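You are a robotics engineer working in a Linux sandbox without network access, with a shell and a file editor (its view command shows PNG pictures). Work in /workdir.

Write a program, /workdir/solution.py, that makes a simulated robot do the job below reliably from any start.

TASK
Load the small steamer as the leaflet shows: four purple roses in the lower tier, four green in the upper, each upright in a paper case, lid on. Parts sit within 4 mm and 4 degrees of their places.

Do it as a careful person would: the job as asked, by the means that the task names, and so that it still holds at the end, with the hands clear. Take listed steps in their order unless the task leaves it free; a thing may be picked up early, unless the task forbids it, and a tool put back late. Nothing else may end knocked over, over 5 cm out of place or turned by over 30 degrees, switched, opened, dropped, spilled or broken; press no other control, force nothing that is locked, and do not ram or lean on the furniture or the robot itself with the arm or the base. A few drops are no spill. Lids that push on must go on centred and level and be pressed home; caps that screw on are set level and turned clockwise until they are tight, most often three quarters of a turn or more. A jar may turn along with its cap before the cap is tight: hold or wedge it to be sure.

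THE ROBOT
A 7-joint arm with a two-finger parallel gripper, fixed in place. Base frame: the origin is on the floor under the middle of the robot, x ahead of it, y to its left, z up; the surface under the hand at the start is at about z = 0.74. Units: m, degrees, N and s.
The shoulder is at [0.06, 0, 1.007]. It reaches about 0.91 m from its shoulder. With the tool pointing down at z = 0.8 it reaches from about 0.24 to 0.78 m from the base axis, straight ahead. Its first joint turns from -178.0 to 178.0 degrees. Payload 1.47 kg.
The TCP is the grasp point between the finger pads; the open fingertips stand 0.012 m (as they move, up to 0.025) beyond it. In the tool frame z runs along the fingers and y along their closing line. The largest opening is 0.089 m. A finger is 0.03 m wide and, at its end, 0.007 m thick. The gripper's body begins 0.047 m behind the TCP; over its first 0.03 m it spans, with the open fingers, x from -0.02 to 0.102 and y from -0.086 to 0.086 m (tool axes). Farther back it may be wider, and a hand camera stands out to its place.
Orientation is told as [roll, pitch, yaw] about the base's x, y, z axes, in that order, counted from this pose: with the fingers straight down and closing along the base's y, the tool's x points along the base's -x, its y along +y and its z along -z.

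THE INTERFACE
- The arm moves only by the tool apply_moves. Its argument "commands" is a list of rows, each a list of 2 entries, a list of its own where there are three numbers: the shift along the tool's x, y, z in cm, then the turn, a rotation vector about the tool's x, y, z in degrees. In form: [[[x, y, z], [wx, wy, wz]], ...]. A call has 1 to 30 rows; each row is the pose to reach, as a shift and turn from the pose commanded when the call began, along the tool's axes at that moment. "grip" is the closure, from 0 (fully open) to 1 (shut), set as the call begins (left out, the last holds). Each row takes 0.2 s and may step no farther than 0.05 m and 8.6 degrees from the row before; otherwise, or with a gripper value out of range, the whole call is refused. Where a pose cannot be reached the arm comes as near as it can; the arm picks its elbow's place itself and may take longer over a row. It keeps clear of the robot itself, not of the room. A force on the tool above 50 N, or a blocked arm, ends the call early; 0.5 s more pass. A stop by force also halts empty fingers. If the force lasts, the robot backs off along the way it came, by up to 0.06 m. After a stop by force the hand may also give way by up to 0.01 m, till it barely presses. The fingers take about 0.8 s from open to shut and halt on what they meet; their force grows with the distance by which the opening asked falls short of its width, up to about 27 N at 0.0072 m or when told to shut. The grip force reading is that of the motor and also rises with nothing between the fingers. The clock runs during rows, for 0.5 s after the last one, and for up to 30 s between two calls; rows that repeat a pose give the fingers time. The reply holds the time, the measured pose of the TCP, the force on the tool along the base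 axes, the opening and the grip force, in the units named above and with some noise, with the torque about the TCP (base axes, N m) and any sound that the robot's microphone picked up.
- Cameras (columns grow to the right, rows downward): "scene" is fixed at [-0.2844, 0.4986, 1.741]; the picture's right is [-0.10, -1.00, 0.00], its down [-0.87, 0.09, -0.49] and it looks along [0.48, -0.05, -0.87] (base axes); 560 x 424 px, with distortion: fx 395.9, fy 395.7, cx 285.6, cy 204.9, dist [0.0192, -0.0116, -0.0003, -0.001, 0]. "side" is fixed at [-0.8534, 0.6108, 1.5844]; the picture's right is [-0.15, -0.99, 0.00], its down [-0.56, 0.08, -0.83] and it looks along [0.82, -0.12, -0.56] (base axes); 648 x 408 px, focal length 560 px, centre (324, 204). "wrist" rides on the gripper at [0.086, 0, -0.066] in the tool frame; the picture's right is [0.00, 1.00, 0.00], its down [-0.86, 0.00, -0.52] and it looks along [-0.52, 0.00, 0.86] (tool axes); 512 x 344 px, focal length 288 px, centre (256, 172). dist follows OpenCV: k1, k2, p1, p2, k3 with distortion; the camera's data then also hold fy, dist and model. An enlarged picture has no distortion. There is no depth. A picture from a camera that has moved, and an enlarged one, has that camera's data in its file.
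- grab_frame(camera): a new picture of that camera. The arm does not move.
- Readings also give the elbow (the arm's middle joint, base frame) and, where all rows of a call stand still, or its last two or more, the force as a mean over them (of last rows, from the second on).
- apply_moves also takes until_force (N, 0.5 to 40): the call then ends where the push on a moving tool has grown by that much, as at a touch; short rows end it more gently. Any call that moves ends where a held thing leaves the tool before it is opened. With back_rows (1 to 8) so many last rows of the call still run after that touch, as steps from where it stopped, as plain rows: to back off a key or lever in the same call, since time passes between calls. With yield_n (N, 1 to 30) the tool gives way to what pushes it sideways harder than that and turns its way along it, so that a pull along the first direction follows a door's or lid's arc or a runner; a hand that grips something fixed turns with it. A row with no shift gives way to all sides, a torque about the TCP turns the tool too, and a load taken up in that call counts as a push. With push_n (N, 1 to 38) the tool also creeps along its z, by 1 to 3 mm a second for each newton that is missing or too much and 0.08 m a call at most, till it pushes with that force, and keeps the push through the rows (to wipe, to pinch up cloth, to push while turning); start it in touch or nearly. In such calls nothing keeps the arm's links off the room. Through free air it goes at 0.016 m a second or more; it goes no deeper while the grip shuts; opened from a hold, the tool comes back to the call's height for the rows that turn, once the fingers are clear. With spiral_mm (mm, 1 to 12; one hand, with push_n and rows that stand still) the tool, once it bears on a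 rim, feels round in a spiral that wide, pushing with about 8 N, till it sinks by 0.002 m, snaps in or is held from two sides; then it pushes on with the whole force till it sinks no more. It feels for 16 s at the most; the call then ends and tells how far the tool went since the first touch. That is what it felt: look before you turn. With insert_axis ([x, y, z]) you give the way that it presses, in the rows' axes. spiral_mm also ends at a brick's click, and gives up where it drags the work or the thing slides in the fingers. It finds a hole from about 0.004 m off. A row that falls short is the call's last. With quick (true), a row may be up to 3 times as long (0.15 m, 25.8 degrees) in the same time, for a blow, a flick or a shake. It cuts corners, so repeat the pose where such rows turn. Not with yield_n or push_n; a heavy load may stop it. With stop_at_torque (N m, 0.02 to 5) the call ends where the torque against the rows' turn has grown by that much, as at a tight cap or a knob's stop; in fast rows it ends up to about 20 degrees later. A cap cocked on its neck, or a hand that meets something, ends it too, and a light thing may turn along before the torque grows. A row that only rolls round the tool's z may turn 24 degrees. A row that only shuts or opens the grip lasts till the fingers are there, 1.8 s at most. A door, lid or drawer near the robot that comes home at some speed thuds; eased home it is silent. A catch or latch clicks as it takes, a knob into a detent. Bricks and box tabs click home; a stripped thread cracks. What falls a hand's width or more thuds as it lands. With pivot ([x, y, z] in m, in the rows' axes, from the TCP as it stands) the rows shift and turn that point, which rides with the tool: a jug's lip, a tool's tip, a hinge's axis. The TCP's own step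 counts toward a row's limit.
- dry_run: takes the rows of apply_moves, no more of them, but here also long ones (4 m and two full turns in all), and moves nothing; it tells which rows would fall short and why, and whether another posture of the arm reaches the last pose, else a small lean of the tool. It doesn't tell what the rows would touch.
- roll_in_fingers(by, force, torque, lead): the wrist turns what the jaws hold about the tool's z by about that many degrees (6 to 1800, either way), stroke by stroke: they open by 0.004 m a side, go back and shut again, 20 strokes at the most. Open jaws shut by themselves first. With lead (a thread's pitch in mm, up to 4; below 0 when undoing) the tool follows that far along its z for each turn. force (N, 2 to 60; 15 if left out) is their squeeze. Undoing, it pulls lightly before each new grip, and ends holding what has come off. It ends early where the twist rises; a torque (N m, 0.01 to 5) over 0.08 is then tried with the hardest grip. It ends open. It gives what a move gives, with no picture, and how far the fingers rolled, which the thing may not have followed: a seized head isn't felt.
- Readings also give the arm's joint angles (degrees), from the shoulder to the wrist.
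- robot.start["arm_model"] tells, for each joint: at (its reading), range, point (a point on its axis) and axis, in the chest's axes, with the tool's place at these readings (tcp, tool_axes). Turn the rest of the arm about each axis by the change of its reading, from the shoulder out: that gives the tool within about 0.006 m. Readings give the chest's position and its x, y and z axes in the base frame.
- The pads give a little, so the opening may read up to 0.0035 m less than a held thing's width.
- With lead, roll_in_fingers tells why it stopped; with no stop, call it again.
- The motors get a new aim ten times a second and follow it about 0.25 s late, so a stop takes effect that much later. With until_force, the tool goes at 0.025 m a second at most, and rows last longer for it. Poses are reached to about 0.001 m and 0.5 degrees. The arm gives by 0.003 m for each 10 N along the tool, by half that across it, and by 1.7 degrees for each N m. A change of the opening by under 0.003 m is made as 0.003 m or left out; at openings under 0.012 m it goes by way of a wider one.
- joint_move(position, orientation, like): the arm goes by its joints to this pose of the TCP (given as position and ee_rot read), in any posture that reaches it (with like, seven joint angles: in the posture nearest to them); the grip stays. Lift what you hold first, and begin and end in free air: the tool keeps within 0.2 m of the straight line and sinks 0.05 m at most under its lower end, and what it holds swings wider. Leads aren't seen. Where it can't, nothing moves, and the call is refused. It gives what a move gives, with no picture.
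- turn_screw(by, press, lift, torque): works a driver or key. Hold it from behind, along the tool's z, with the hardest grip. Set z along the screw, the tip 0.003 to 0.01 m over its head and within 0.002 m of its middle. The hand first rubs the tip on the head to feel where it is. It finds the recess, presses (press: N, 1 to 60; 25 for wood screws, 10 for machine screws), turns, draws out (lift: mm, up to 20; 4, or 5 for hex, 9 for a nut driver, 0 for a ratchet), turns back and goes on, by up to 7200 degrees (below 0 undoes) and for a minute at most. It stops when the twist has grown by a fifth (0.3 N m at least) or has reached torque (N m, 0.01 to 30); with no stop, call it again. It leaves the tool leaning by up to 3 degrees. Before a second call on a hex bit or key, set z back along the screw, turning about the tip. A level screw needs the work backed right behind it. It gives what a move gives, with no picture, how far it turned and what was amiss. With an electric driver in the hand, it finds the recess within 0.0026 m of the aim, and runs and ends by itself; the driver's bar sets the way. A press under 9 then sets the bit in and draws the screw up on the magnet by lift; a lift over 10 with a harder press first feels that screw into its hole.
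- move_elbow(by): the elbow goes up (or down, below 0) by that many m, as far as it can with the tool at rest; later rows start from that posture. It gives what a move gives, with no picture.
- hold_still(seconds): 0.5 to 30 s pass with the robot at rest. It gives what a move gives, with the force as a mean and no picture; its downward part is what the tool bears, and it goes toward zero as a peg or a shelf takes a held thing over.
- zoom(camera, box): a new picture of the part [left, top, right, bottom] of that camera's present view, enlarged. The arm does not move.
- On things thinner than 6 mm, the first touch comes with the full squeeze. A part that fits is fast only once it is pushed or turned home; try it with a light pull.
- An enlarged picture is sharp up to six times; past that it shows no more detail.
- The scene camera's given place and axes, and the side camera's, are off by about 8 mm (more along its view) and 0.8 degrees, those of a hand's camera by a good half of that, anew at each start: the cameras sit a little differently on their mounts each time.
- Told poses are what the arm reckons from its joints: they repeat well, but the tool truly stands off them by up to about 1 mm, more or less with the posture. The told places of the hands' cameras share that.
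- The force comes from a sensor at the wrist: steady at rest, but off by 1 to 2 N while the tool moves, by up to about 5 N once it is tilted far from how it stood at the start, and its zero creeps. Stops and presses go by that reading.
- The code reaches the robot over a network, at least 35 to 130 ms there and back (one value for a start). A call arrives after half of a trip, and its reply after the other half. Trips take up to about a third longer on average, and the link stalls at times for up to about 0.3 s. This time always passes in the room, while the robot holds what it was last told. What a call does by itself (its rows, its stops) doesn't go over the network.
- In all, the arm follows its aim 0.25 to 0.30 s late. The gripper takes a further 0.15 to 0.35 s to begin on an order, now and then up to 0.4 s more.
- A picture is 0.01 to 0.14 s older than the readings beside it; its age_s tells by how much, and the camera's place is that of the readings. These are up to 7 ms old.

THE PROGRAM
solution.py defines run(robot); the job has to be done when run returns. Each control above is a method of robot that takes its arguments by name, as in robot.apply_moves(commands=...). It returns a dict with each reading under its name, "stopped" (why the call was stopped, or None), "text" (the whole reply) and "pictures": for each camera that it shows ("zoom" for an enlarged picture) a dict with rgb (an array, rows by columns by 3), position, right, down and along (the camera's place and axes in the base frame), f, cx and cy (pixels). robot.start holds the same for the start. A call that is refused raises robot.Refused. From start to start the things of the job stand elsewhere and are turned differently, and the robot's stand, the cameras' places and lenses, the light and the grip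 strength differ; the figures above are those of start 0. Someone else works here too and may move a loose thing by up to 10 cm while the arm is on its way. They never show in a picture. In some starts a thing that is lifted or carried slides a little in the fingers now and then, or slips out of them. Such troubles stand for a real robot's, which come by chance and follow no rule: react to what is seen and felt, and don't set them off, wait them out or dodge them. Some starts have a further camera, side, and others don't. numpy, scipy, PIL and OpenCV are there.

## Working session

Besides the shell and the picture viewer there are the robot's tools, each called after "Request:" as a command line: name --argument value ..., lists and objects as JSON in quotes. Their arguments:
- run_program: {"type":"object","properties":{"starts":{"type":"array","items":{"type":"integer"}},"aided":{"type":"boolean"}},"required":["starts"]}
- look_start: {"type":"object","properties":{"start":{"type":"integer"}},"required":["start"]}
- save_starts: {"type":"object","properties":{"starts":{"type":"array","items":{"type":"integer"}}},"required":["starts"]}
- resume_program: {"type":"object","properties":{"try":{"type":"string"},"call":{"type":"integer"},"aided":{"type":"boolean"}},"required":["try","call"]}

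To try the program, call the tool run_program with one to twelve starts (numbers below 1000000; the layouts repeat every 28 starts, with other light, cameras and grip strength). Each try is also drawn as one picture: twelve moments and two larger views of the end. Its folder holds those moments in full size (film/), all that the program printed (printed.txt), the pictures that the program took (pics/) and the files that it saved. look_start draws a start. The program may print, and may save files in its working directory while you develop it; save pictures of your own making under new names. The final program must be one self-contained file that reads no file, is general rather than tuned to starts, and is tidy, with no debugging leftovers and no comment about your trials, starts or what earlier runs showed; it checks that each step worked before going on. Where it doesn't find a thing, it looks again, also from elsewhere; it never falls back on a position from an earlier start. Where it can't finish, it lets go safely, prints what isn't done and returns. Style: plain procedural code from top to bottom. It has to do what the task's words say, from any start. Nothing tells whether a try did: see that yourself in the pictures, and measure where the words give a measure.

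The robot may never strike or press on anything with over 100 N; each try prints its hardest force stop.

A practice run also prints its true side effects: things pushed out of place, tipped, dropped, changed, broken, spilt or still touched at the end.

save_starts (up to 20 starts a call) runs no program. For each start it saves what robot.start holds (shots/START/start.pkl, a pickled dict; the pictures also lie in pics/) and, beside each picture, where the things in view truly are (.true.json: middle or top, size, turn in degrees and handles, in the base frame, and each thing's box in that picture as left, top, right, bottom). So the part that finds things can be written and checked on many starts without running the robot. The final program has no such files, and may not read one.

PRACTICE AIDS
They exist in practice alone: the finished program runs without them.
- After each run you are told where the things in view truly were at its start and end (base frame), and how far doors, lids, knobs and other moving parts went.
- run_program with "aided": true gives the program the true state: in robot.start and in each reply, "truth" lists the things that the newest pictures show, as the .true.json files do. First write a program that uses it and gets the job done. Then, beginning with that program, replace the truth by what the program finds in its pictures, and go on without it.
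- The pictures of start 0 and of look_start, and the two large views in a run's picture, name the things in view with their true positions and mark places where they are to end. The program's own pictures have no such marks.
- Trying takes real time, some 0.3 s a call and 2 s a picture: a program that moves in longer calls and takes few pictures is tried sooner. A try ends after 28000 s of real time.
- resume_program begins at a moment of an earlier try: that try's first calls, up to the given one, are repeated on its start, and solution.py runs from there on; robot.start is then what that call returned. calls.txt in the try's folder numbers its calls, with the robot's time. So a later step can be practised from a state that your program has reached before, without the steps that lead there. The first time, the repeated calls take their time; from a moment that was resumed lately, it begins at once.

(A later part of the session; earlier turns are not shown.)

```bash
cd /workdir && cat src/e_move.py src/f_job.py
```

```text
# ---------------------------------------------------------------- moving

def note(reply):
    state.tool = pose(reply["position"])
    state.tool[:3, :3] = Rotation.from_euler("xyz", reply["ee_rot"], degrees=True).as_matrix() * [-1, 1, -1]
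    state.gap, state.squeeze, state.joints = reply["finger_gap"], reply["grip_force"], reply["joint angles"]
    state.force = np.linalg.norm(reply["ft_force"])
    return reply["stopped"]


def step_between(first, second):
    """The shift (m) and the turn (degrees) from one pose to another, in the first one's axes."""
    step = between(first, second)
    return step[:3, 3], Rotation.from_matrix(step[:3, :3]).as_rotvec(degrees=True)


def miss(target):
    """How far the tool is from a pose, in m and in degrees."""
    return [np.linalg.norm(part) for part in step_between(state.tool, target)]


def send(poses, gap=None, **options):
    """Run rows counted from the measured pose, which takes out any steady lag of the arm."""
    if gap is not None:
        options["grip"] = float(np.clip(1 - gap / OPEN, 0, 1))
    steps = [step_between(state.tool, target) for target in poses]
    rows = [[(100 * shift).tolist(), twist.tolist()] for shift, twist in steps]
    return note(state.robot.apply_moves(commands=rows, **options))


def set_gap(gap):
    send([state.tool], gap)


def glide(start, end, **options):
    """Go between two polar poses, easing in and out. Gives the reason if the arm stopped early."""
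    def along(share):
        return within_reach(from_polar(start + (end - start) * share))

    marks = [along(share) for share in np.linspace(0, 1, 9)]
    length, angle = 8 * np.linalg.norm([step_between(*pair) for pair in zip(marks, marks[1:])], axis=2).max(0)
    gain = 0.005 if state.held else 0.012
    count = int(max(1.6 * length / 0.046, 1.6 * angle / 8, np.sqrt(5 * length / gain))) + 1
    if count > 29:
        middle = (start + end) / 2
        return glide(start, middle, **options) or glide(middle, end, **options)
    shares = (1 - np.cos(np.linspace(0, np.pi, count + 1)[1:])) / 2
    return send([along(share) for share in [*shares, 1]], **options)


def move(target, **options):
    """Go straight to a pose. With until_force, tells whether the hand touched something on the way."""
    for _ in range(4):
        stopped = glide(to_polar(state.tool), to_polar(target), **options)
        distance, angle = miss(within_reach(target))
        if not stopped and distance < 0.006 and angle < 3:
            return False
        if stopped and "left the tool" in stopped:
            check_hold()
        elif stopped and "as was asked" in stopped:
            return True
        elif stopped or state.force > 12:
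            raise Trouble("the arm was " + (stopped or "held up"))
    raise Trouble("the arm does not get to its goal")


def settle(target):
    """Go to a pose as exactly as the arm can."""
    for _ in range(3):
        distance, angle = miss(within_reach(target))
        if distance > 0.0009 or angle > 0.6:
            move(target)


def lower(target, force=4.0):
    """Go down to a pose, feeling for contact. Gives the height that was left at a touch."""
    if move(shifted(target, UP * 0.003), until_force=force) or move(target, until_force=force):
        return state.tool[2, 3] - target[2, 3]
    return 0.0


def raised(tool, level):
    """The pose, lifted so that the hand and what it holds are no lower than a level."""
    points = hand_points(round(state.gap, 2))
    if state.held:
        points = np.vstack([points, carry_points(state.held["grasp"], outline_of(state.held["kind"]))])
    lifted = tool
    for _ in range(2):
        lifted = shifted(lifted, UP * max(0, level - carry_points(within_reach(lifted), points)[:, 2].min()))
    return lifted


def safe_level():
    return max([TABLE + HEIGHT["tier"]] + [part["pose"][2, 3] + HEIGHT[part["kind"]] for part in state.stack]) + 0.025


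def rise():
    above = raised(state.tool, safe_level())
    if miss(above)[0] > 0.004:
        move(above)


def travel(target, gap=None):
    """Go up, across and down to a pose; the fingers take the given opening on the way across."""
    rise()
    above = raised(target, safe_level())
    move(above, gap=gap)
    if abs(state.joints[2]) > 35:
        note(state.robot.move_elbow(by=0.3))
    if above[2, 3] > target[2, 3] + 0.001 and move(target, until_force=5):
        raise Trouble("the hand touched something on its way down")


def take_posture():
    """Go high above the table and bring the arm into its plain posture, camera outward."""
    move(raised(state.tool, 1.06))
    angle = bearing(state.tool[:3, 3])
    note(state.robot.joint_move(position=polar(angle, 0.48, 1.08).tolist(), orientation=[0, 0, float(wrap(angle + 180))],
                                like=[float(angle), 0, 0, 100, 0, 80, 0]))


# ---------------------------------------------------------------- looking

def look():
    picture = state.robot.grab_frame(camera="wrist")["pictures"]["wrist"]
    return make_view(picture, state.tool, state.gap)


def look_at(point, heading=0, distance=0.27, tilt=31):
    """Aim the camera at a point, leaning the hand as the arm's reach demands, and take a picture."""
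    for lean in range(tilt, -10, -3):
        tool = hand_pose(point, bearing(point) + heading, lean) @ pose(-distance * CAMERA_AXIS - CAMERA_PLACE)
        tool = within_reach(tool, point)
        if wrist(tool)[1] > 25:
            break
    travel(raised(tool, safe_level()), OPEN)
    return look()


def covers(big, thing):
    """Whether a thing's middle is within the outline of the pan, a tier or the lid."""
    return abs(between(big["pose"], thing["pose"])[:2, 3]).max() < 0.095


def take_stock(view, kinds):
    """Enter the things of these kinds that the picture shows on the table."""
    found = find_vessels(view) if {"pan", "tier"} & set(kinds) else []
    found += find_lid(view) if "lid" in kinds else []
    found += [thing for kind in WIDTH if kind in kinds for thing in find_round(view, kind)]
    for thing in found:
        big = thing["kind"] not in WIDTH
        rivals = [other for other in state.things if (other["kind"] not in WIDTH) == big
                  and apart(thing["pose"], other["pose"]) < (0.15 if big else 0.035)]
        hidden = any(covers(other, thing) for other in state.stack + state.things
                     if other["kind"] not in WIDTH and not any(other is rival for rival in rivals))
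        if not hidden and not (big and any(rival["score"] > thing["score"] for rival in rivals)):
            forget(*rivals, *(other for other in state.things if big and covers(thing, other)))
            state.things.append(thing)
            state.seen.append(thing["pose"])


def forget(*things):
    state.things = [other for other in state.things if not any(other is thing for thing in things)]


def known(kind):
    return [thing for thing in state.things if thing["kind"] == kind]


def search(wanted):
    """Look over the table, from each thing seen on to its neighbours, until so many of each kind are known."""
    def complete():
        return all(len(known(kind)) >= count for kind, count in wanted.items())

    for offset, (distance, tilt, spacing) in product((0, 0.5), ((0.53, 31, 20), (0.64, 40, 22), (0.47, 12, 36))):
        angles = bearing(state.tool[:3, 3]) + np.arange(-7 + offset, 8) * spacing
        stops = [hand_pose(polar(angle, distance, 1.08 - 0.06 * offset), angle, tilt) for angle in angles if abs(angle) < 113]
        while not complete():
            nearby = [k for k, stop in enumerate(stops) if min((apart(stop, seen) for seen in state.seen), default=0) < 0.25]
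            if not nearby:
                break
            travel(stops.pop(min(nearby, key=lambda k: apart(stops[k], state.tool))), OPEN)
            view = look()
            state.shades.append(view["colour"][view["grey"] > np.median(view["grey"])][::50])
            state.white = np.median(np.concatenate(state.shades), 0)
            take_stock(view, [kind for kind in HEIGHT if kind in WIDTH or kind in wanted])
    return complete()


def locate(kind):
    """The nearest thing of that kind on the table, searched for if none is known."""
    if not search({kind: 1}):
        raise Trouble("no " + NAMES[kind] + " is to be seen")
    return min(known(kind), key=lambda thing: radius(thing["pose"][:3, 3]))


def measure(thing):
    """Find the exact pose of the pan, a tier or the lid from two close views."""
    kind, middle = thing["kind"], thing["pose"][:3, 3] + UP * 0.03
    views = [look_at(middle, heading, tilt=25) for heading in (-45, 45)]
    seen = fit_edges(views, kind, fit_edges(views, kind, thing["pose"], 0.012)["pose"], 0.006)
    if prominence(views, kind, seen["pose"]) < (0.1 if kind == "pan" else 0.06):
        raise lost(thing, "is not where it was")
    thing["pose"] = seen["pose"]


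def lost(thing, how):
    """Strike a thing off, to be looked for again where it was. Gives the trouble to raise."""
    forget(thing)
    state.doubts.append(thing)
    return Trouble(f"the {NAMES[thing['kind']]} {how}")


def look_again(thing):
    """Renew what is known of the table round the place where a thing was."""
    forget(*(other for other in state.things if other["kind"] in WIDTH and apart(other["pose"], thing["pose"]) < 0.08))
    view = look_at(np.append(thing["pose"][:2, 3], TABLE), distance=0.3 if thing["kind"] in WIDTH else 0.42)
    take_stock(view, {*WIDTH, thing["kind"]})


def calibrate():
    """Work out how the camera truly sits on the hand, from a tier seen from several sides."""
    tier, sightings, error = locate("tier")["pose"], [], np.inf
    for place in ((0, 0.33, 31), (45, 0.27, 25), (90, 0.24, 12), (0, 0.22, 15), (-45, 0.27, 25), (-90, 0.24, 12)):
        view = look_at(tier[:3, 3] + UP * FLOOR, *place)
        seen = fit_holes(view, fit_edges([view], "tier", tier, 0.015)["pose"], level=False)
        if seen["score"] >= 20:
            sightings.append((view, *find_holes(view, seen["pose"], 0.003)))
            tier, error = fit_mount(sightings, tier)
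    state.things = []
    if len(sightings) < 4 or error > 1:
        state.mount = np.eye(4)
        raise Trouble("the pictures of the tier do not agree")


# ---------------------------------------------------------------- handling

def others(*things):
    """Everything that the hand has to keep clear of, but for these things."""
    return [other for other in state.things + state.stack + state.inside if not any(other is thing for thing in things)]


def held_pose():
    return state.tool @ state.held["grasp"]


def check_hold(view=None):
    """Make sure that the thing taken up is still between the fingers."""
    if not state.held:
        return
    kind = state.held["kind"]
    if kind == "case":
        holding = state.gap > CLOSED[kind] + 0.0018 or match_round(view or look(), kind, held_pose(), 0.012)["score"] > MATCH
    elif kind in WIDTH:
        holding = colour_map(view or look(), kind, held_pose() @ pose(UP * ROSE_MIDDLE), 0.01, 0.001).max() > 0.6
    else:
        holding = state.gap > {"tier": 0.0012, "lid": 0.015}[kind]
    if not holding:
        thing, state.held = {"kind": kind, "pose": held_pose()}, None
        raise lost(thing, "is not in the hand")


def check_seat_in_hand(view):
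    """Make sure that the held case or rose sits as it was taken. Gives its shift along the pads."""
    check_hold(view)
    kind, expected = state.held["kind"], held_pose()
    seen = match_round(view, kind, expected, 0.005)
    if seen["score"] < 0.75 * MATCH or apart(seen["pose"], expected) > 0.0042:
        raise Trouble("the " + NAMES[kind] + " has slid in the fingers")
    # A rose that has sunk a little looks the same as one that has shifted.
    return expected[:3, 0] * between(expected, seen["pose"])[0, 3] * (0.75 if kind == "case" else 0.3)


def close_on(kind):
    """Close the fingers and let them come to rest, which takes a while on soft dough."""
    set_gap(CLOSED[kind])
    for _ in range(4):
        note(state.robot.hold_still(seconds=1.0))
        if kind not in COLOURS or (state.squeeze < 2.5 and abs(state.gap - CLOSED[kind]) < 0.0013):
            break


def grasp(thing, tool, grip):
    """Go down round a thing and close the fingers on it."""
    settle(shifted(tool, UP * (state.tool[2, 3] - tool[2, 3])))
    if lower(tool) > 0.002:
        raise lost(thing, "does not fit between the fingers")
    close_on(thing["kind"])
    state.held = {"kind": thing["kind"], "grasp": np.linalg.inv(grip), "from": thing["pose"]}
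    state.inside = [other for other in state.inside if other is not thing]
    forget(*(other for other in state.things if apart(other["pose"], thing["pose"]) < 0.015))


def release():
    set_gap(LOOSE[state.held["kind"]])
    state.held = None
    rise()


def put_down(tool):
    """Set what is held down gently, with the hand at this pose."""
    travel(shifted(tool, UP * 0.04))
    lower(tool)
    place = held_pose()
    thing = {"kind": state.held["kind"], "pose": pose([*place[:2, 3], TABLE], yaw_of(place)), "score": 0.0}
    release()
    if place[2, 3] < TABLE + 0.04:
        state.things.append(thing)
    return thing


# ---------------------------------------------------------------- tiers and lid

def square_grips(kind):
    """The ways to hold a tier (by a plain wall) or the lid (by its knob), as (cost, tool in its frame)."""
    if kind == "lid":
        return [((tilt / 25) ** 2, hand_pose(UP * 0.052, heading, tilt) @ pose([0, 0, -fingertip(0.03)]))
                for heading, tilt in product(range(0, 360, 15), (0, 8, 15, 22))]
    wall = (WALL_IN + WALL_OUT) / 2
    return [((tilt / 25) ** 2, hand_pose([0, side * wall, HEIGHT[kind] - 0.005], heading, tilt))
            for side, heading, tilt in product((1, -1), (0, 180), (0, 8, 15, 22, 30, 38, 45))]


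def leaned_on_wall(tier, grip):
    """The pinch on a tier's wall, leaned across that wall as far as the arm's reach demands."""
    for lean in sorted(range(-25, 26), key=abs):
        tool = tier @ pose(grip[:3, 3]) @ turn([lean, 0, 0]) @ pose(-grip[:3, 3]) @ grip
        if wrist(tool)[0] < REACH - 0.005:
            break
    return tool


def plan_square(thing, seat):
    """The best grip, the hand's pose for taking the thing, and the seat as the thing is to be turned."""
    kind, plans = thing["kind"], []
    for cost, grip in square_grips(kind):
        tool = within_reach(thing["pose"] @ grip) if kind == "lid" else leaned_on_wall(thing["pose"], grip)
        cost += (step_between(thing["pose"] @ grip, tool)[1] ** 2).sum() / 50
        cost += strain(tool, LOOSE[kind], [other for other in others(thing) if not covers(thing, other)])
        for yaw in range(0, 360, 90 if kind == "lid" else 180):
            turned = seat @ pose([0, 0, 0], yaw)
            plans.append((cost + strain(turned @ grip, LOOSE[kind], []), grip, tool, turned))
    cost, *plan = min(plans, key=lambda plan: plan[0])
    if cost == np.inf:
        raise Trouble("there is no way to take the " + kind)
< truncated lines 348-375 >
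...se([0, 0, 0], yaw) for yaw in np.arange(-15, 15.1, 0.5)]
        seen = fit_edges([view], "lid", turned[edge_scores([view], "lid", turned, 1.2).argmax()], 0.004, 0.01)
        actual = pose(expected[:3, 3] + (seen["pose"] - expected)[:3, 3] * [0.7, 0.7, 1], yaw_of(seen["pose"]))
        if prominence([view], "lid", seen["pose"]) < 0.04 or apart(expected, seen["pose"]) > 0.005:
            raise Trouble("the lid has slid in the fingers")
    state.held["grasp"] = between(state.tool, actual)


def seat_square(seat):
    """Carry the held tier or lid to its seat and set it in."""
    travel(shifted(seat, UP * 0.03) @ np.linalg.inv(state.held["grasp"]))
    measure_in_hand()
    tool = seat @ np.linalg.inv(state.held["grasp"])
    settle(shifted(tool, UP * 0.016))
    if lower(shifted(tool, -UP * 0.001), 5) > 0.0075:
        raise Trouble("something is in the way on the steamer")
    release()


def measure_on_steamer(kind, seat):
    """The pose of the tier or lid that has been set on its seat."""
    if kind == "tier":
        seen = fit_holes(look_at(seat[:3, 3] + UP * FLOOR, distance=0.22), seat, level=False)
        plain = seen["score"] >= 20
    else:
        views = [look_at(seat[:3, 3] + UP * 0.02, heading, tilt=25) for heading in (-45, 45)]
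        seen = fit_edges(views, kind, seat, 0.008, 0.012)
        plain = prominence(views, kind, seen["pose"]) > 0.04
    if not plain:
        raise lost(seen, "is not on the steamer")
    return seen


def stack_on(thing):
    """Set a tier or the lid on the steamer, and set it anew until it sits level and true."""
    pan, top = state.stack[0], state.stack[-1]
    middle = (pan["pose"] + top["pose"])[:2, 3] / 2
    seat = pose([*middle, top["pose"][2, 3] + HEIGHT[top["kind"]] - NESTING], yaw_of(top["pose"]))
    measure(thing)
    for tolerance in (0.0021, 0.0025, 0.003, 0.0036):
        seat = take_square(thing, seat)
        seat_square(seat)
        thing = measure_on_steamer(thing["kind"], seat)
        level = pose([*thing["pose"][:2, 3], seat[2, 3]], yaw_of(thing["pose"]))
        if deviation(level, thing["pose"]) > 0.0035:
            seat = shifted(seat, 0.03 * thing["pose"][:3, 2] * [1, 1, 0])
        elif max(apart(level, pan["pose"]), apart(level, top["pose"])) > tolerance:
            seat = shifted(seat, [*(middle - level[:2, 3]) / 2, 0])
        else:
            state.stack.append(dict(thing, pose=level, offset=(level - pan["pose"])[:3, 3] * [1, 1, 0]))
            state.inside, state.corrections = [], 0
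            return
    raise Trouble("the " + thing["kind"] + " does not sit right")


def stack_lower_tier():
    state.things, state.stack = state.things + state.stack, []
    tier, pan = locate("tier"), locate("pan")
    measure(pan)
    forget(pan)
    state.stack = [pan]
    stack_on(tier)


def cover(kind):
    """Set the upper tier or the lid on the filled tier."""
    thing = locate(kind)
    inspect()
    stack_on(thing)


# ---------------------------------------------------------------- cases and roses

def inspect():
    """Look into the top tier: where it stands, and what stands in it."""
    tier = state.stack[-1]
    view = look_at(tier["pose"][:3, 3] + UP * FLOOR, distance=0.22)
    seen = fit_holes(view, tier["pose"])
    if seen["score"] < 8:
        raise Trouble("the tier is not where it was")
    tier["pose"] = seen["pose"]
    state.inside = find_inside(view, tier["pose"])


def slots():
    """The four places in the top tier, the farthest first, half way between its middle and the pan's."""
    tier = state.stack[-1]
    middle = shifted(tier["pose"], -tier["offset"] / 2)
    places = [middle @ pose([x, y, FLOOR]) for x, y in product((SLOT, -SLOT), repeat=2)]
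    return sorted(places, key=lambda place: -radius(place[:3, 3]))


def standing_at(spot, kind):
    """The thing of that kind which stands at a place in the tier, if any."""
    return next((thing for thing in state.inside if thing["kind"] == kind and apart(thing["pose"], spot) < 0.025), None)


def release_spot(kind, spot, grip):
    """Where a thing is let go: a rose a little above its case, so that the fingers clear the rim."""
    lowest = carry_points(grip, hand_points(0.04))[:, 2].min()
    return spot if kind == "case" or spot[2, 3] == TABLE else shifted(spot, UP * (HEIGHT["case"] + 0.001 - lowest))


def plan_round(things, spot):
    """Which of the things to bring to the spot, and how: (thing, grip, taking pose, placing pose), or None."""
    kind = things[0]["kind"]
    around = [other for other in others() if apart(other["pose"], spot) > 0.025 or other["kind"] not in WIDTH]
    endings = []
    for cost, grip in round_grips(kind):
        effort, tool = best_heading(release_spot(kind, spot, grip), grip, LOOSE[kind], around)
        if effort < np.inf:
            endings.append((cost + effort, grip, tool))
    plans = []
    for thing, (cost, grip, placing) in product(things, endings):
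        effort, taking = best_heading(thing["pose"], grip, WIDE[kind], others(thing))
        plans.append((cost + effort - 25 * radius(thing["pose"][:3, 3]), thing, grip, taking, placing))
    cost, *plan = min(plans, key=lambda plan: plan[0], default=[np.inf])
    return plan if cost < np.inf else None


def take_round(thing, grip, tool):
    kind = thing["kind"]
    state.tried.append(tool)
    travel(shifted(tool, UP * 0.045), WIDE[kind])
    view = look()
    seen, case = (match_round(view, sought, thing["pose"], 0.012) for sought in (kind, "case"))
    if seen["score"] < MATCH:
        raise lost(thing, "has moved")
    if kind != "case" and case["score"] > 0.42:
        state.things += [case] if case["pose"][2, 3] == TABLE else []
        raise Trouble("the " + NAMES[kind] + " stands in a paper case")
    tool = shifted(tool, (seen["pose"] - thing["pose"])[:3, 3])
    thing["pose"] = seen["pose"]
    grasp(thing, tool, grip)
    move(shifted(state.tool, UP * 0.03))
    check_seat_in_hand(look())


def set_round(tool):
    """Carry the held case or rose over the tier, aim by the tier's holes and set it down."""
    tier = state.stack[-1]["pose"]
    spot = between(tier, tool @ state.held["grasp"])
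    travel(raised(tool, safe_level()))
    view = look()
    offset = check_seat_in_hand(view)
    seen = fit_holes(view, tier)
    if seen["score"] >= 8:
        tier = seen["pose"]
    tool = shifted(tool, (tier @ spot - tool @ state.held["grasp"])[:3, 3] - offset)
    settle(raised(tool, safe_level() - 0.018))
    if lower(tool, 3) > 0.012:
        raise Trouble("something is in the way in the tier")
    release()


def free_spot():
    """A clear place on the table, within easy reach, where something stood before."""
    spots = [pose([*seen[:2, 3], TABLE]) for seen in state.seen]
    return max(spots, key=lambda spot: min([0.05] + [distance_to(thing, carry_points(spot, 0.03 * CIRCLE)) for thing in others()])
               - 0.1 * abs(radius(spot[:3, 3]) - 0.55))


def move_to_table(things):
    """Set one of these things on a clear place of the table."""
    plan = plan_round(things, free_spot())
    if not plan:
        forget(*things)
        raise Trouble("there is no way to take the " + NAMES[things[0]["kind"]])
    take_round(*plan[:3])
    put_down(plan[3])


def plan_turning(rose):
    """How to take a fallen rose by its body and set it on the table with its bud turned up.

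    Where the hand cannot turn that far, the rose is laid down with its bud toward the robot.
    Gives the grip and the hand's poses for taking and for placing.
    """
    kind, spot, around = rose["kind"], free_spot()[:3, 3], others(rose)
    body = carry_points(pose(UP * 0.019) @ turn([0, rose["slope"], 0]), UP * -0.0065)
    plans = [(np.inf,)]
    for way, tilt, depth in product((1, -1), range(-30, 51, 10), (0.007, 0.002)):
        grip = hand_pose(body, 90 - 90 * way, tilt) @ pose([0, 0, depth - fingertip(WIDTH[kind])])
        effort = strain(rose["pose"] @ grip, WIDE[kind], around) + 0.004 / depth
        for angle, yaw in product((0, 70, 80), range(-180, 180, 15)):
            if effort < np.inf and -30 <= tilt + way * angle <= 50:
                tool = pose(spot + UP * 0.016, bearing(spot) + yaw) @ turn([0, -angle, 0]) @ pose(-body) @ grip
                cost = effort + strain(tool, LOOSE[kind], around) - angle / 4 - (0 if angle else abs(yaw) / 30)
                plans.append((cost, grip, rose["pose"] @ grip, tool))
    cost, *plan = min(plans, key=lambda plan: plan[0])
    if cost == np.inf:
        raise lost(rose, "lies where the hand has no room")
    return plan


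def stand_up(rose):
    """Take a close look at a rose that seems to have fallen over, and turn it toward upright."""
    rose.pop("slope")
    rose.update(match_rose(look_at(rose["pose"][:3, 3] + UP * 0.02, distance=0.2), rose["kind"], rose["pose"]))
    if rose["score"] < MATCH:
        raise lost(rose, "has moved")
    if "slope" in rose:
        grip, taking, placing = plan_turning(rose)
        travel(shifted(taking, UP * 0.045), WIDE[rose["kind"]])
        grasp(rose, taking, grip)
        move(shifted(state.tool, UP * 0.03))
        check_hold()
        look_again(put_down(placing))


def bring(kind, spot):
    """Bring a case or a rose to a place in the tier, or else do what makes that possible.

    A rose that has fallen into a case on the table goes in with that case, in place of an empty one.
    """
    locate(kind)
    for rose in known(kind):
        if "slope" in rose:
            return stand_up(rose)
    filled = [case for case, rose in product(known("case"), state.things)
              if rose["kind"] in COLOURS and apart(case["pose"], rose["pose"]) < 0.015]
    things = filled if filled and kind == "case" else known(kind)
    plan = plan_round(things, spot)
    if plan:
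        take_round(*plan[:3])
        set_round(plan[3])
    else:
        move_to_table([standing_at(spot, "case")] if filled and kind != "case" else things)


def shift_case(case, rose, by):
    """Move a case in the tier a little, with the rose that may be in it."""
    state.corrections += 1
    around = others(case, rose)
    plans = [(*best_heading(case["pose"], grip, SNUG, around), cost, grip) for cost, grip in round_grips("case")]
    effort, tool, _, grip = min(plans, key=lambda plan: plan[0] + plan[2])
    if effort == np.inf:
        return drag_case(case, rose, by)
    state.tried.append(tool)
    travel(raised(tool, safe_level()), SNUG)
    seen = match_round(look(), "case", case["pose"], 0.005)
    if seen["score"] > MATCH:
        tool = shifted(tool, (seen["pose"] - case["pose"])[:3, 3])
    grasp(case, tool, grip)
    settle(shifted(tool, by + UP * 0.004))
    lower(shifted(tool, by), 3)
    release()


def drag_case(case, rose, by):
    """Slide a case that the fingers cannot get round: by its rose, or with the fingers inside it."""
    gap, depth = (LOOSE[rose["kind"]], HEIGHT["case"] + 0.001) if rose else (0.012, 0.008)
    spot, plans = pose([*(rose or case)["pose"][:2, 3], case["pose"][2, 3] + depth]), []
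    for tilt in range(0, 41, 8):
        grip = hand_pose([0, 0, 0.015 * np.sin(np.radians(tilt))], 0, tilt) @ pose([0.008 * (tilt > 10), 0, -fingertip(gap)])
        effort, tool = best_heading(spot, grip, gap, others(case, rose))
        plans.append((effort + (tilt / 15) ** 2, tool))
    effort, tool = min(plans, key=lambda plan: plan[0])
    if effort == np.inf:
        raise Trouble("there is no room to move a paper case in the tier")
    travel(raised(tool, safe_level()), gap)
    if lower(tool, 3) > 0.003:
        raise Trouble("something is in the way in the tier")
    if rose:
        close_on(rose["kind"])
        by = by + (case["pose"] - rose["pose"])[:3, 3] * [1, 1, 0]
    move(shifted(tool, by * (1 + (0.003 if rose else 0.005) / np.linalg.norm(by))))
    move(shifted(tool, by))
    set_gap(gap)
    rise()


def do_next_chore(colour):
    """Do what has to be done next in the top tier. Tells whether there was anything."""
    cases, roses = ([standing_at(spot, kind) for spot in slots()] for kind in ("case", colour))
    strays = [thing for thing in state.inside if not any(thing is placed for placed in cases + roses)]
    strays += [rose for case, rose in zip(cases, roses) if rose and not case]
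    for rose in state.inside:
        if "slope" in rose:
            stand_up(rose)
            return True
    if strays:
        move_to_table(strays[:1])
        return True
    tolerance = np.interp(state.corrections, [5, 10], [0.0019, 0.0034])
    for spot, case, rose in zip(slots(), cases, roses):
        if case:
            errors = np.array([(thing["pose"] - spot)[:3, 3] * [1, 1, 0] for thing in (case, rose) if thing])
            if np.linalg.norm(errors, axis=1).max() > tolerance and np.linalg.norm(errors.mean(0)) > tolerance / 2:
                shift_case(case, rose, -errors.mean(0))
                return True
    for spot, case in zip(slots(), cases):
        if not case:
            bring("case", spot)
            return True
    for spot, case, rose in zip(slots(), cases, roses):
        if not rose:
            bring(colour, shifted(spot, 0.5 * (case["pose"] - spot)[:3, 3]))
            return True
    return False


def fill(colour):
    """Put four cases and then four roses into the top tier, and put right what stands amiss."""
    for _ in range(30):
        inspect()
        if not do_next_chore(colour):
            return
    raise Trouble("the tier does not get filled")


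# ---------------------------------------------------------------- the job

def recover():
    """Go up, unwind the arm, put back what the hand holds, and look again where something went amiss."""
    if abs(state.joints[2]) > 70 or abs(state.joints[4]) > 100:
        take_posture()
    if state.held:
        put_down(state.held["from"] @ np.linalg.inv(state.held["grasp"]))
    rise()
    while state.doubts:
        look_again(state.doubts.pop())


def persist(step, *arguments):
    """Carry out a step, starting it anew when something goes wrong. Tells whether it worked."""
    for _ in range(12):
        try:
            recover()
            step(*arguments)
            return True
        except Trouble as trouble:
            print("Setback:", trouble)
    return False


def run(robot):
    vars(state).update(robot=robot, mount=np.eye(4), held=None, things=[], stack=[], inside=[],
                       seen=[], shades=[], doubts=[], tried=[])
    note(robot.start)
    take_posture()
    steps = [("measuring the camera", calibrate), ("finding the things", search, ALL_THINGS),
             ("the lower tier", stack_lower_tier), ("the purple roses", fill, "purple"),
             ("the upper tier", cover, "tier"), ("the green roses", fill, "green"), ("the lid", cover, "lid")]
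    while steps and persist(*steps[0][1:]):
        steps.pop(0)
    persist(take_posture)
    print("Not done: " + ", ".join(step[0] for step in steps) if steps else "The steamer is loaded.")
```

```bash
cd /workdir && sed -n 105,150p src/f_job.py; cat hook.py; cat build.sh ed.py show.py dev.py
```

```text
        cost += (step_between(thing["pose"] @ grip, tool)[1] ** 2).sum() / 50
        cost += strain(tool, LOOSE[kind], [other for other in others(thing) if not covers(thing, other)])
        for yaw in range(0, 360, 90 if kind == "lid" else 180):
            turned = seat @ pose([0, 0, 0], yaw)
            plans.append((cost + strain(turned @ grip, LOOSE[kind], []), grip, tool, turned))
    cost, *plan = min(plans, key=lambda plan: plan[0])
    if cost == np.inf:
        raise Trouble("there is no way to take the " + kind)
    return plan


def take_square(thing, seat):
    """Pick up a tier or the lid. Gives the seat, turned as suits the grip."""
    kind = thing["kind"]
    grip, tool, seat = plan_square(thing, seat)
    travel(shifted(tool, UP * 0.055), LOOSE[kind])
    view = look()
    seen = fit_holes(view, thing["pose"]) if kind == "tier" else fit_edges([view], kind, thing["pose"], 0.006)
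    plain = seen["score"] >= 15 if kind == "tier" else prominence([view], kind, seen["pose"]) > 0.05
    if not plain or deviation(thing["pose"], seen["pose"]) > 0.005:
        raise lost(thing, "has moved")
    grasp(thing, seen["pose"] @ between(thing["pose"], tool) if kind == "tier" else tool, grip)
    move(shifted(state.tool, UP * 0.03))
    check_hold()
    return seat


def measure_in_hand():
    """See how the tier or the lid now sits in the fingers: a tier may slide, the lid also turns with its knob."""
    view, expected = look(), held_pose()
    check_hold()
    if state.held["kind"] == "tier":
        seen = fit_holes(view, expected, level=False)
        actual = seen["pose"] if seen["score"] >= 8 and deviation(expected, seen["pose"]) > 0.005 else expected
    else:
        turned = [expected @ pose([0, 0, 0], yaw) for yaw in np.arange(-15, 15.1, 0.5)]
        seen = fit_edges([view], "lid", turned[edge_scores([view], "lid", turned, 1.2).argmax()], 0.004, 0.01)
        actual = pose(expected[:3, 3] + (seen["pose"] - expected)[:3, 3] * [0.7, 0.7, 1], yaw_of(seen["pose"]))
        if prominence([view], "lid", seen["pose"]) < 0.04 or apart(expected, seen["pose"]) > 0.005:
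            raise Trouble("the lid has slid in the fingers")
    state.held["grasp"] = between(state.tool, actual)


def seat_square(seat):
    """Carry the held tier or lid to its seat and set it in."""
    travel(shifted(seat, UP * 0.03) @ np.linalg.inv(state.held["grasp"]))


# ---- development only
import pickle as _pk, sys as _sys, time as _time
np.set_printoptions(precision=2, suppress=True, linewidth=200)
_log = []; _out = open('log.txt', 'w'); _dev = SimpleNamespace(clock=0, truth=None, t0=_time.time())
def _say(*a): print(f'[{_dev.clock:.0f}]', *a, file=_out, flush=True)
def _stack():
    f, n = _sys._getframe(2), []
    while f and f.f_code.co_name != 'run':
        if f.f_code.co_name[0] not in '_<' and f.f_code.co_name not in ('persist', 'glide', 'send'): n.append(f.f_code.co_name)
        f = f.f_back
    return '/'.join(n[::-1])
_note = note
def note(reply):
    _dev.clock = reply['clock']; _dev.reply = reply
    return _note(reply)
_send = send
def send(poses, gap=None, **o):
    r = _send(poses, gap, **o)
    _say(_stack(), len(poses), 'p', to_polar(state.tool)[[0, 3]].round(), (to_polar(state.tool)[1:3] * 1000).round(), 'err', ((state.tool - poses[-1])[:3, 3] * 1000).round(1), round(miss(poses[-1])[1], 1), 'gap', state.gap, state.squeeze, 'F', _dev.reply['ft_force'], 'q', np.round(state.joints).astype(int), r or '', _dev.reply.get('sound', _dev.reply.get('sounds', '')))
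    return r
def look():
    r = state.robot.grab_frame(camera="wrist"); p = r["pictures"]["wrist"]
    rec = dict(p, rgb=cv2.imencode('.png', np.asarray(p['rgb']))[1], tool=state.tool, gap=state.gap, truth=r.get('truth'), where=_stack(), clock=_dev.clock,
               state={k: v for k, v in vars(state).items() if k not in ('robot', 'shades')})
    _pk.dump(rec, open(f'view{len(_log):03d}.pkl', 'wb')); _say('VIEW', len(_log), rec['where']); _log.append(1)
    return make_view(p, state.tool, state.gap)
_inspect = inspect
def inspect():
    _inspect()
    print('inside', ' | '.join(' '.join(f"{t['kind'][0]}{t['score']:.2f} {((t['pose']-s)[:2,3]*1000).round(1)}" for t in state.inside if apart(t['pose'], s) < 0.025) for s in slots()), len(state.inside), file=_out, flush=True)
_release = release
def release():
    if _EXTRA and state.held['kind'] in WIDTH:
        k, P = state.held['kind'], held_pose(); S = min(slots(), key=lambda s: apart(s, P))
        a = match_round(look(), k, P, 0.008); set_gap(LOOSE[k]); P2 = P.copy()
        if k != 'case': P2[2, 3] = S[2, 3] + CASE_FLOOR
        b = match_round(look(), k, P2, 0.008)
        _say('RELEASE', k, 'model', ((P - S)[:3, 3] * 1000).round(1), f"before {a['score']:.2f}", ((a['pose'] - S)[:2, 3] * 1000).round(1), f"after {b['score']:.2f}", ((b['pose'] - S)[:2, 3] * 1000).round(1))
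        state.held = None; rise()
    else: _release()
_EXTRA = False
_print = print
def print(*a, **k):
    if 'file' not in k: _print(f'[{_dev.clock:.0f}]', *a, file=_out, flush=True); _print(f'[{_dev.clock:.0f}]', *a)
    else: _print(*a, **k)
_run = run
def run(robot):
    try: _run(robot)
    finally: print('end; real', round(_time.time() - _dev.t0), 'views', len(_log))
def _mm(a): return (np.asarray(a) * 1000).round(1)
def slant_of(m): return np.degrees(np.arccos(min(1.0, abs(m[2, 2]))))
_csih = check_seat_in_hand
def check_seat_in_hand(view):
    s = match_round(view, state.held['kind'], held_pose(), 0.005)
    print('hand', round(s['score'], 2), _mm(between(held_pose(), s['pose'])[:2, 3]), round(slant_of(state.held['grasp'])), file=_out)
    return _csih(view)
_mos = measure_on_steamer
def measure_on_steamer(kind, seat):
    s = _mos(kind, seat)
    _say('seated', kind, round(s['score'], 2), _mm(step_between(seat, s['pose'])[0]), step_between(seat, s['pose'])[1], 'from pan', _mm((s['pose'] - state.stack[0]['pose'])[:2, 3]))
    return s
#!/bin/bash
cd /workdir; cat src/*.py > solution.py; [ "$1" = clean ] || cat hook.py >> solution.py; python -m py_compile solution.py; wc -l solution.py
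import re
def sub(f,a,b):
    f='/workdir/src/'+f+'.py'; s=open(f).read(); assert s.count(a)==1,(f,a,s.count(a)); open(f,'w').write(s.replace(a,b))
def fn(f,name,new):
    f='/workdir/src/'+f+'.py'; s=open(f).read(); m=re.search(r'^def '+name+r'\(.*?(?=^\n\n|\Z)',s,re.S|re.M); assert m,name
    rest=s[m.end():]
    open(f,'w').write(s[:m.start()]+(new.strip('\n')+'\n'+rest if new.strip() else rest[2:]))
from dev import *
d=sys.argv[1]; ims=[]
for a in sys.argv[2:]:
    if a[0].isdigit() and '_' in a: d='runs/'+a; continue
    ims+=[pic(W(f'{d}/view{int(a):03d}.pkl'))] if a.isdigit() else [pic(v) for v in views(d,a)]
sheet(ims,4 if len(ims)>6 else 3,scale=1 if len(ims)<=12 else 0.75)
import glob,pickle,json,sys,time,numpy as np,cv2
src=''.join(open(f).read() for f in sorted(glob.glob('/workdir/src/*.py')))
exec(compile(src,'sol','exec'),globals())
np.set_printoptions(precision=2,suppress=True,linewidth=200)
def setm(m):
    state.mount=pose(m[:3])@turn(np.degrees(m[3:6]))
def V(f):
    c=pickle.load(open(f,'rb')); T=pose(c['tp']); T[:3,:3]=c['tR']
    v=make_view(c,T,c['gap']); v['truth']=c['truth']; v['rgb']=c['rgb']; v['name']=f; return v
def white(vs):
    state.white=np.median(np.concatenate([v['colour'][v['grey']>np.median(v['grey'])][::20] for v in vs]),0)
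def alltruth(vs):
    d={}
    for v in vs:
        for t in v['truth'] or []: d[(t['name'],*np.round(t['centre'],2))]=t
    return list(d.values())
KN={'case':'case','purple':'purple','green':'green','tier':'tier','pan':'pan'}
def old():
    for d in sorted(glob.glob('runs/009*')):
        state.mount=pickle.load(open(d+'/M.pk','rb')); vs=[V(f) for f in sorted(glob.glob(d+'/s*.pkl'))]; white(vs); yield d,vs
def W(f,restore=True):
    c=pickle.load(open(f,'rb')); c['rgb']=cv2.imdecode(c['rgb'],1)
    if restore: vars(state).update(c['state'])
    v=make_view(c,c['tool'],c['gap']); v.update(truth=c['truth'],rgb=c['rgb'],name=f,where=c['where'],st=c['state'],clock=c['clock']); return v
def views(d,pat=''):
    for f in sorted(glob.glob(d+'/view*.pkl')):
        if pat in pickle.load(open(f,'rb'))['where']: yield W(f)
def sheet(ims,cols=4,out='v/t.png',scale=1):
    ims=[np.ascontiguousarray(i) for i in ims]; ims+=[0*ims[0]]*(-len(ims)%cols)
    im=np.vstack([np.hstack(ims[i:i+cols]) for i in range(0,len(ims),cols)]); cv2.imwrite(out,cv2.resize(im,None,fx=scale,fy=scale,interpolation=cv2.INTER_AREA))
def pic(v,txt=''):
    im=v['rgb'][:,:,::-1].copy(); cv2.putText(im,v['name'][-7:-4]+' '+v['where'][-30:]+' '+txt,(2,12),0,0.45,(0,0,255),1); return im
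def draw(v,im,P,kind,col=(0,255,0)):
    if kind in WIDTH:
        a=np.linspace(0,6.28,30); r,z=(RIM_RADIUS,RIM_HEIGHT) if kind=='case' else (0.021,0.01)
        cv2.polylines(im,[np.round(project(v,carry_points(P,np.c_[r*np.cos(a),r*np.sin(a),0*a+z]))*16).astype(np.int32)],True,col,1,cv2.LINE_AA,4)
    else:
        for e in project(v,carry_points(P,edges_of(kind))): cv2.line(im,*[tuple(np.round(p*16).astype(int).clip(-30000,30000).tolist()) for p in e],col,1,cv2.LINE_AA,4)
    return im
def slant_of(m): return np.degrees(np.arccos(min(1.0, abs(m[2, 2]))))
```

```bash
cd /workdir && ls runs/038_start66 | head -20; cat runs/038_start66/printed.txt | head -30; awk '$1+0>470 && $1+0<600' runs/038_start66/log.txt | cut -c1-220 | head -100; head -5 runs/038_start66/log.txt
```

```text
calls.txt
film
film.png
log.txt
pics
printed.txt
solution.py
view000.pkl
view001.pkl
view002.pkl
view003.pkl
view004.pkl
view005.pkl
view006.pkl
view007.pkl
view008.pkl
view009.pkl
view010.pkl
view011.pkl
view012.pkl
[585] Setback: the tier is not on the steamer
[790] Setback: no tier is to be seen
[969] Setback: no tier is to be seen
[1155] Setback: no tier is to be seen
[1323] Setback: no tier is to be seen
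[1509] Setback: no tier is to be seen
[1709] Setback: no tier is to be seen
[1876] Setback: no tier is to be seen
[2066] Setback: no tier is to be seen
[2259] Setback: no tier is to be seen
[2454] Setback: no tier is to be seen
[2639] Setback: no tier is to be seen
[2643] Not done: the upper tier, the green roses, the lid
[2643] end; real 3938 views 521
[2] take_posture/move 5 p [  3. 177.] [ 460. 1072.] err [0.  0.  0.1] 0.0 gap 0.0888 0.0 F [-0.2, 0.2, 0.0] q [  95  -29  -74  103  -28   87 -155]  
[8] calibrate/locate/search/travel/move 8 p [ 3. -0.] [ 530. 1081.] err [0.3 0.4 0.6] 0.3 gap 0.0888 0.0 F [0.1, 0.0, 0.0] q [ 10 -12  -7 123  -3  38   2]  
[8] VIEW 0 calibrate/locate/search
[12] calibrate/locate/search/travel/move 10 p [23. -0.] [ 529. 1080.] err [-0.8 -0.2 -0.1] 0.3 gap 0.0888 0.0 F [0.1, 0.0, 0.1] q [ 20 -12   2 124   0  37   0]  
[12] VIEW 1 calibrate/locate/search
```

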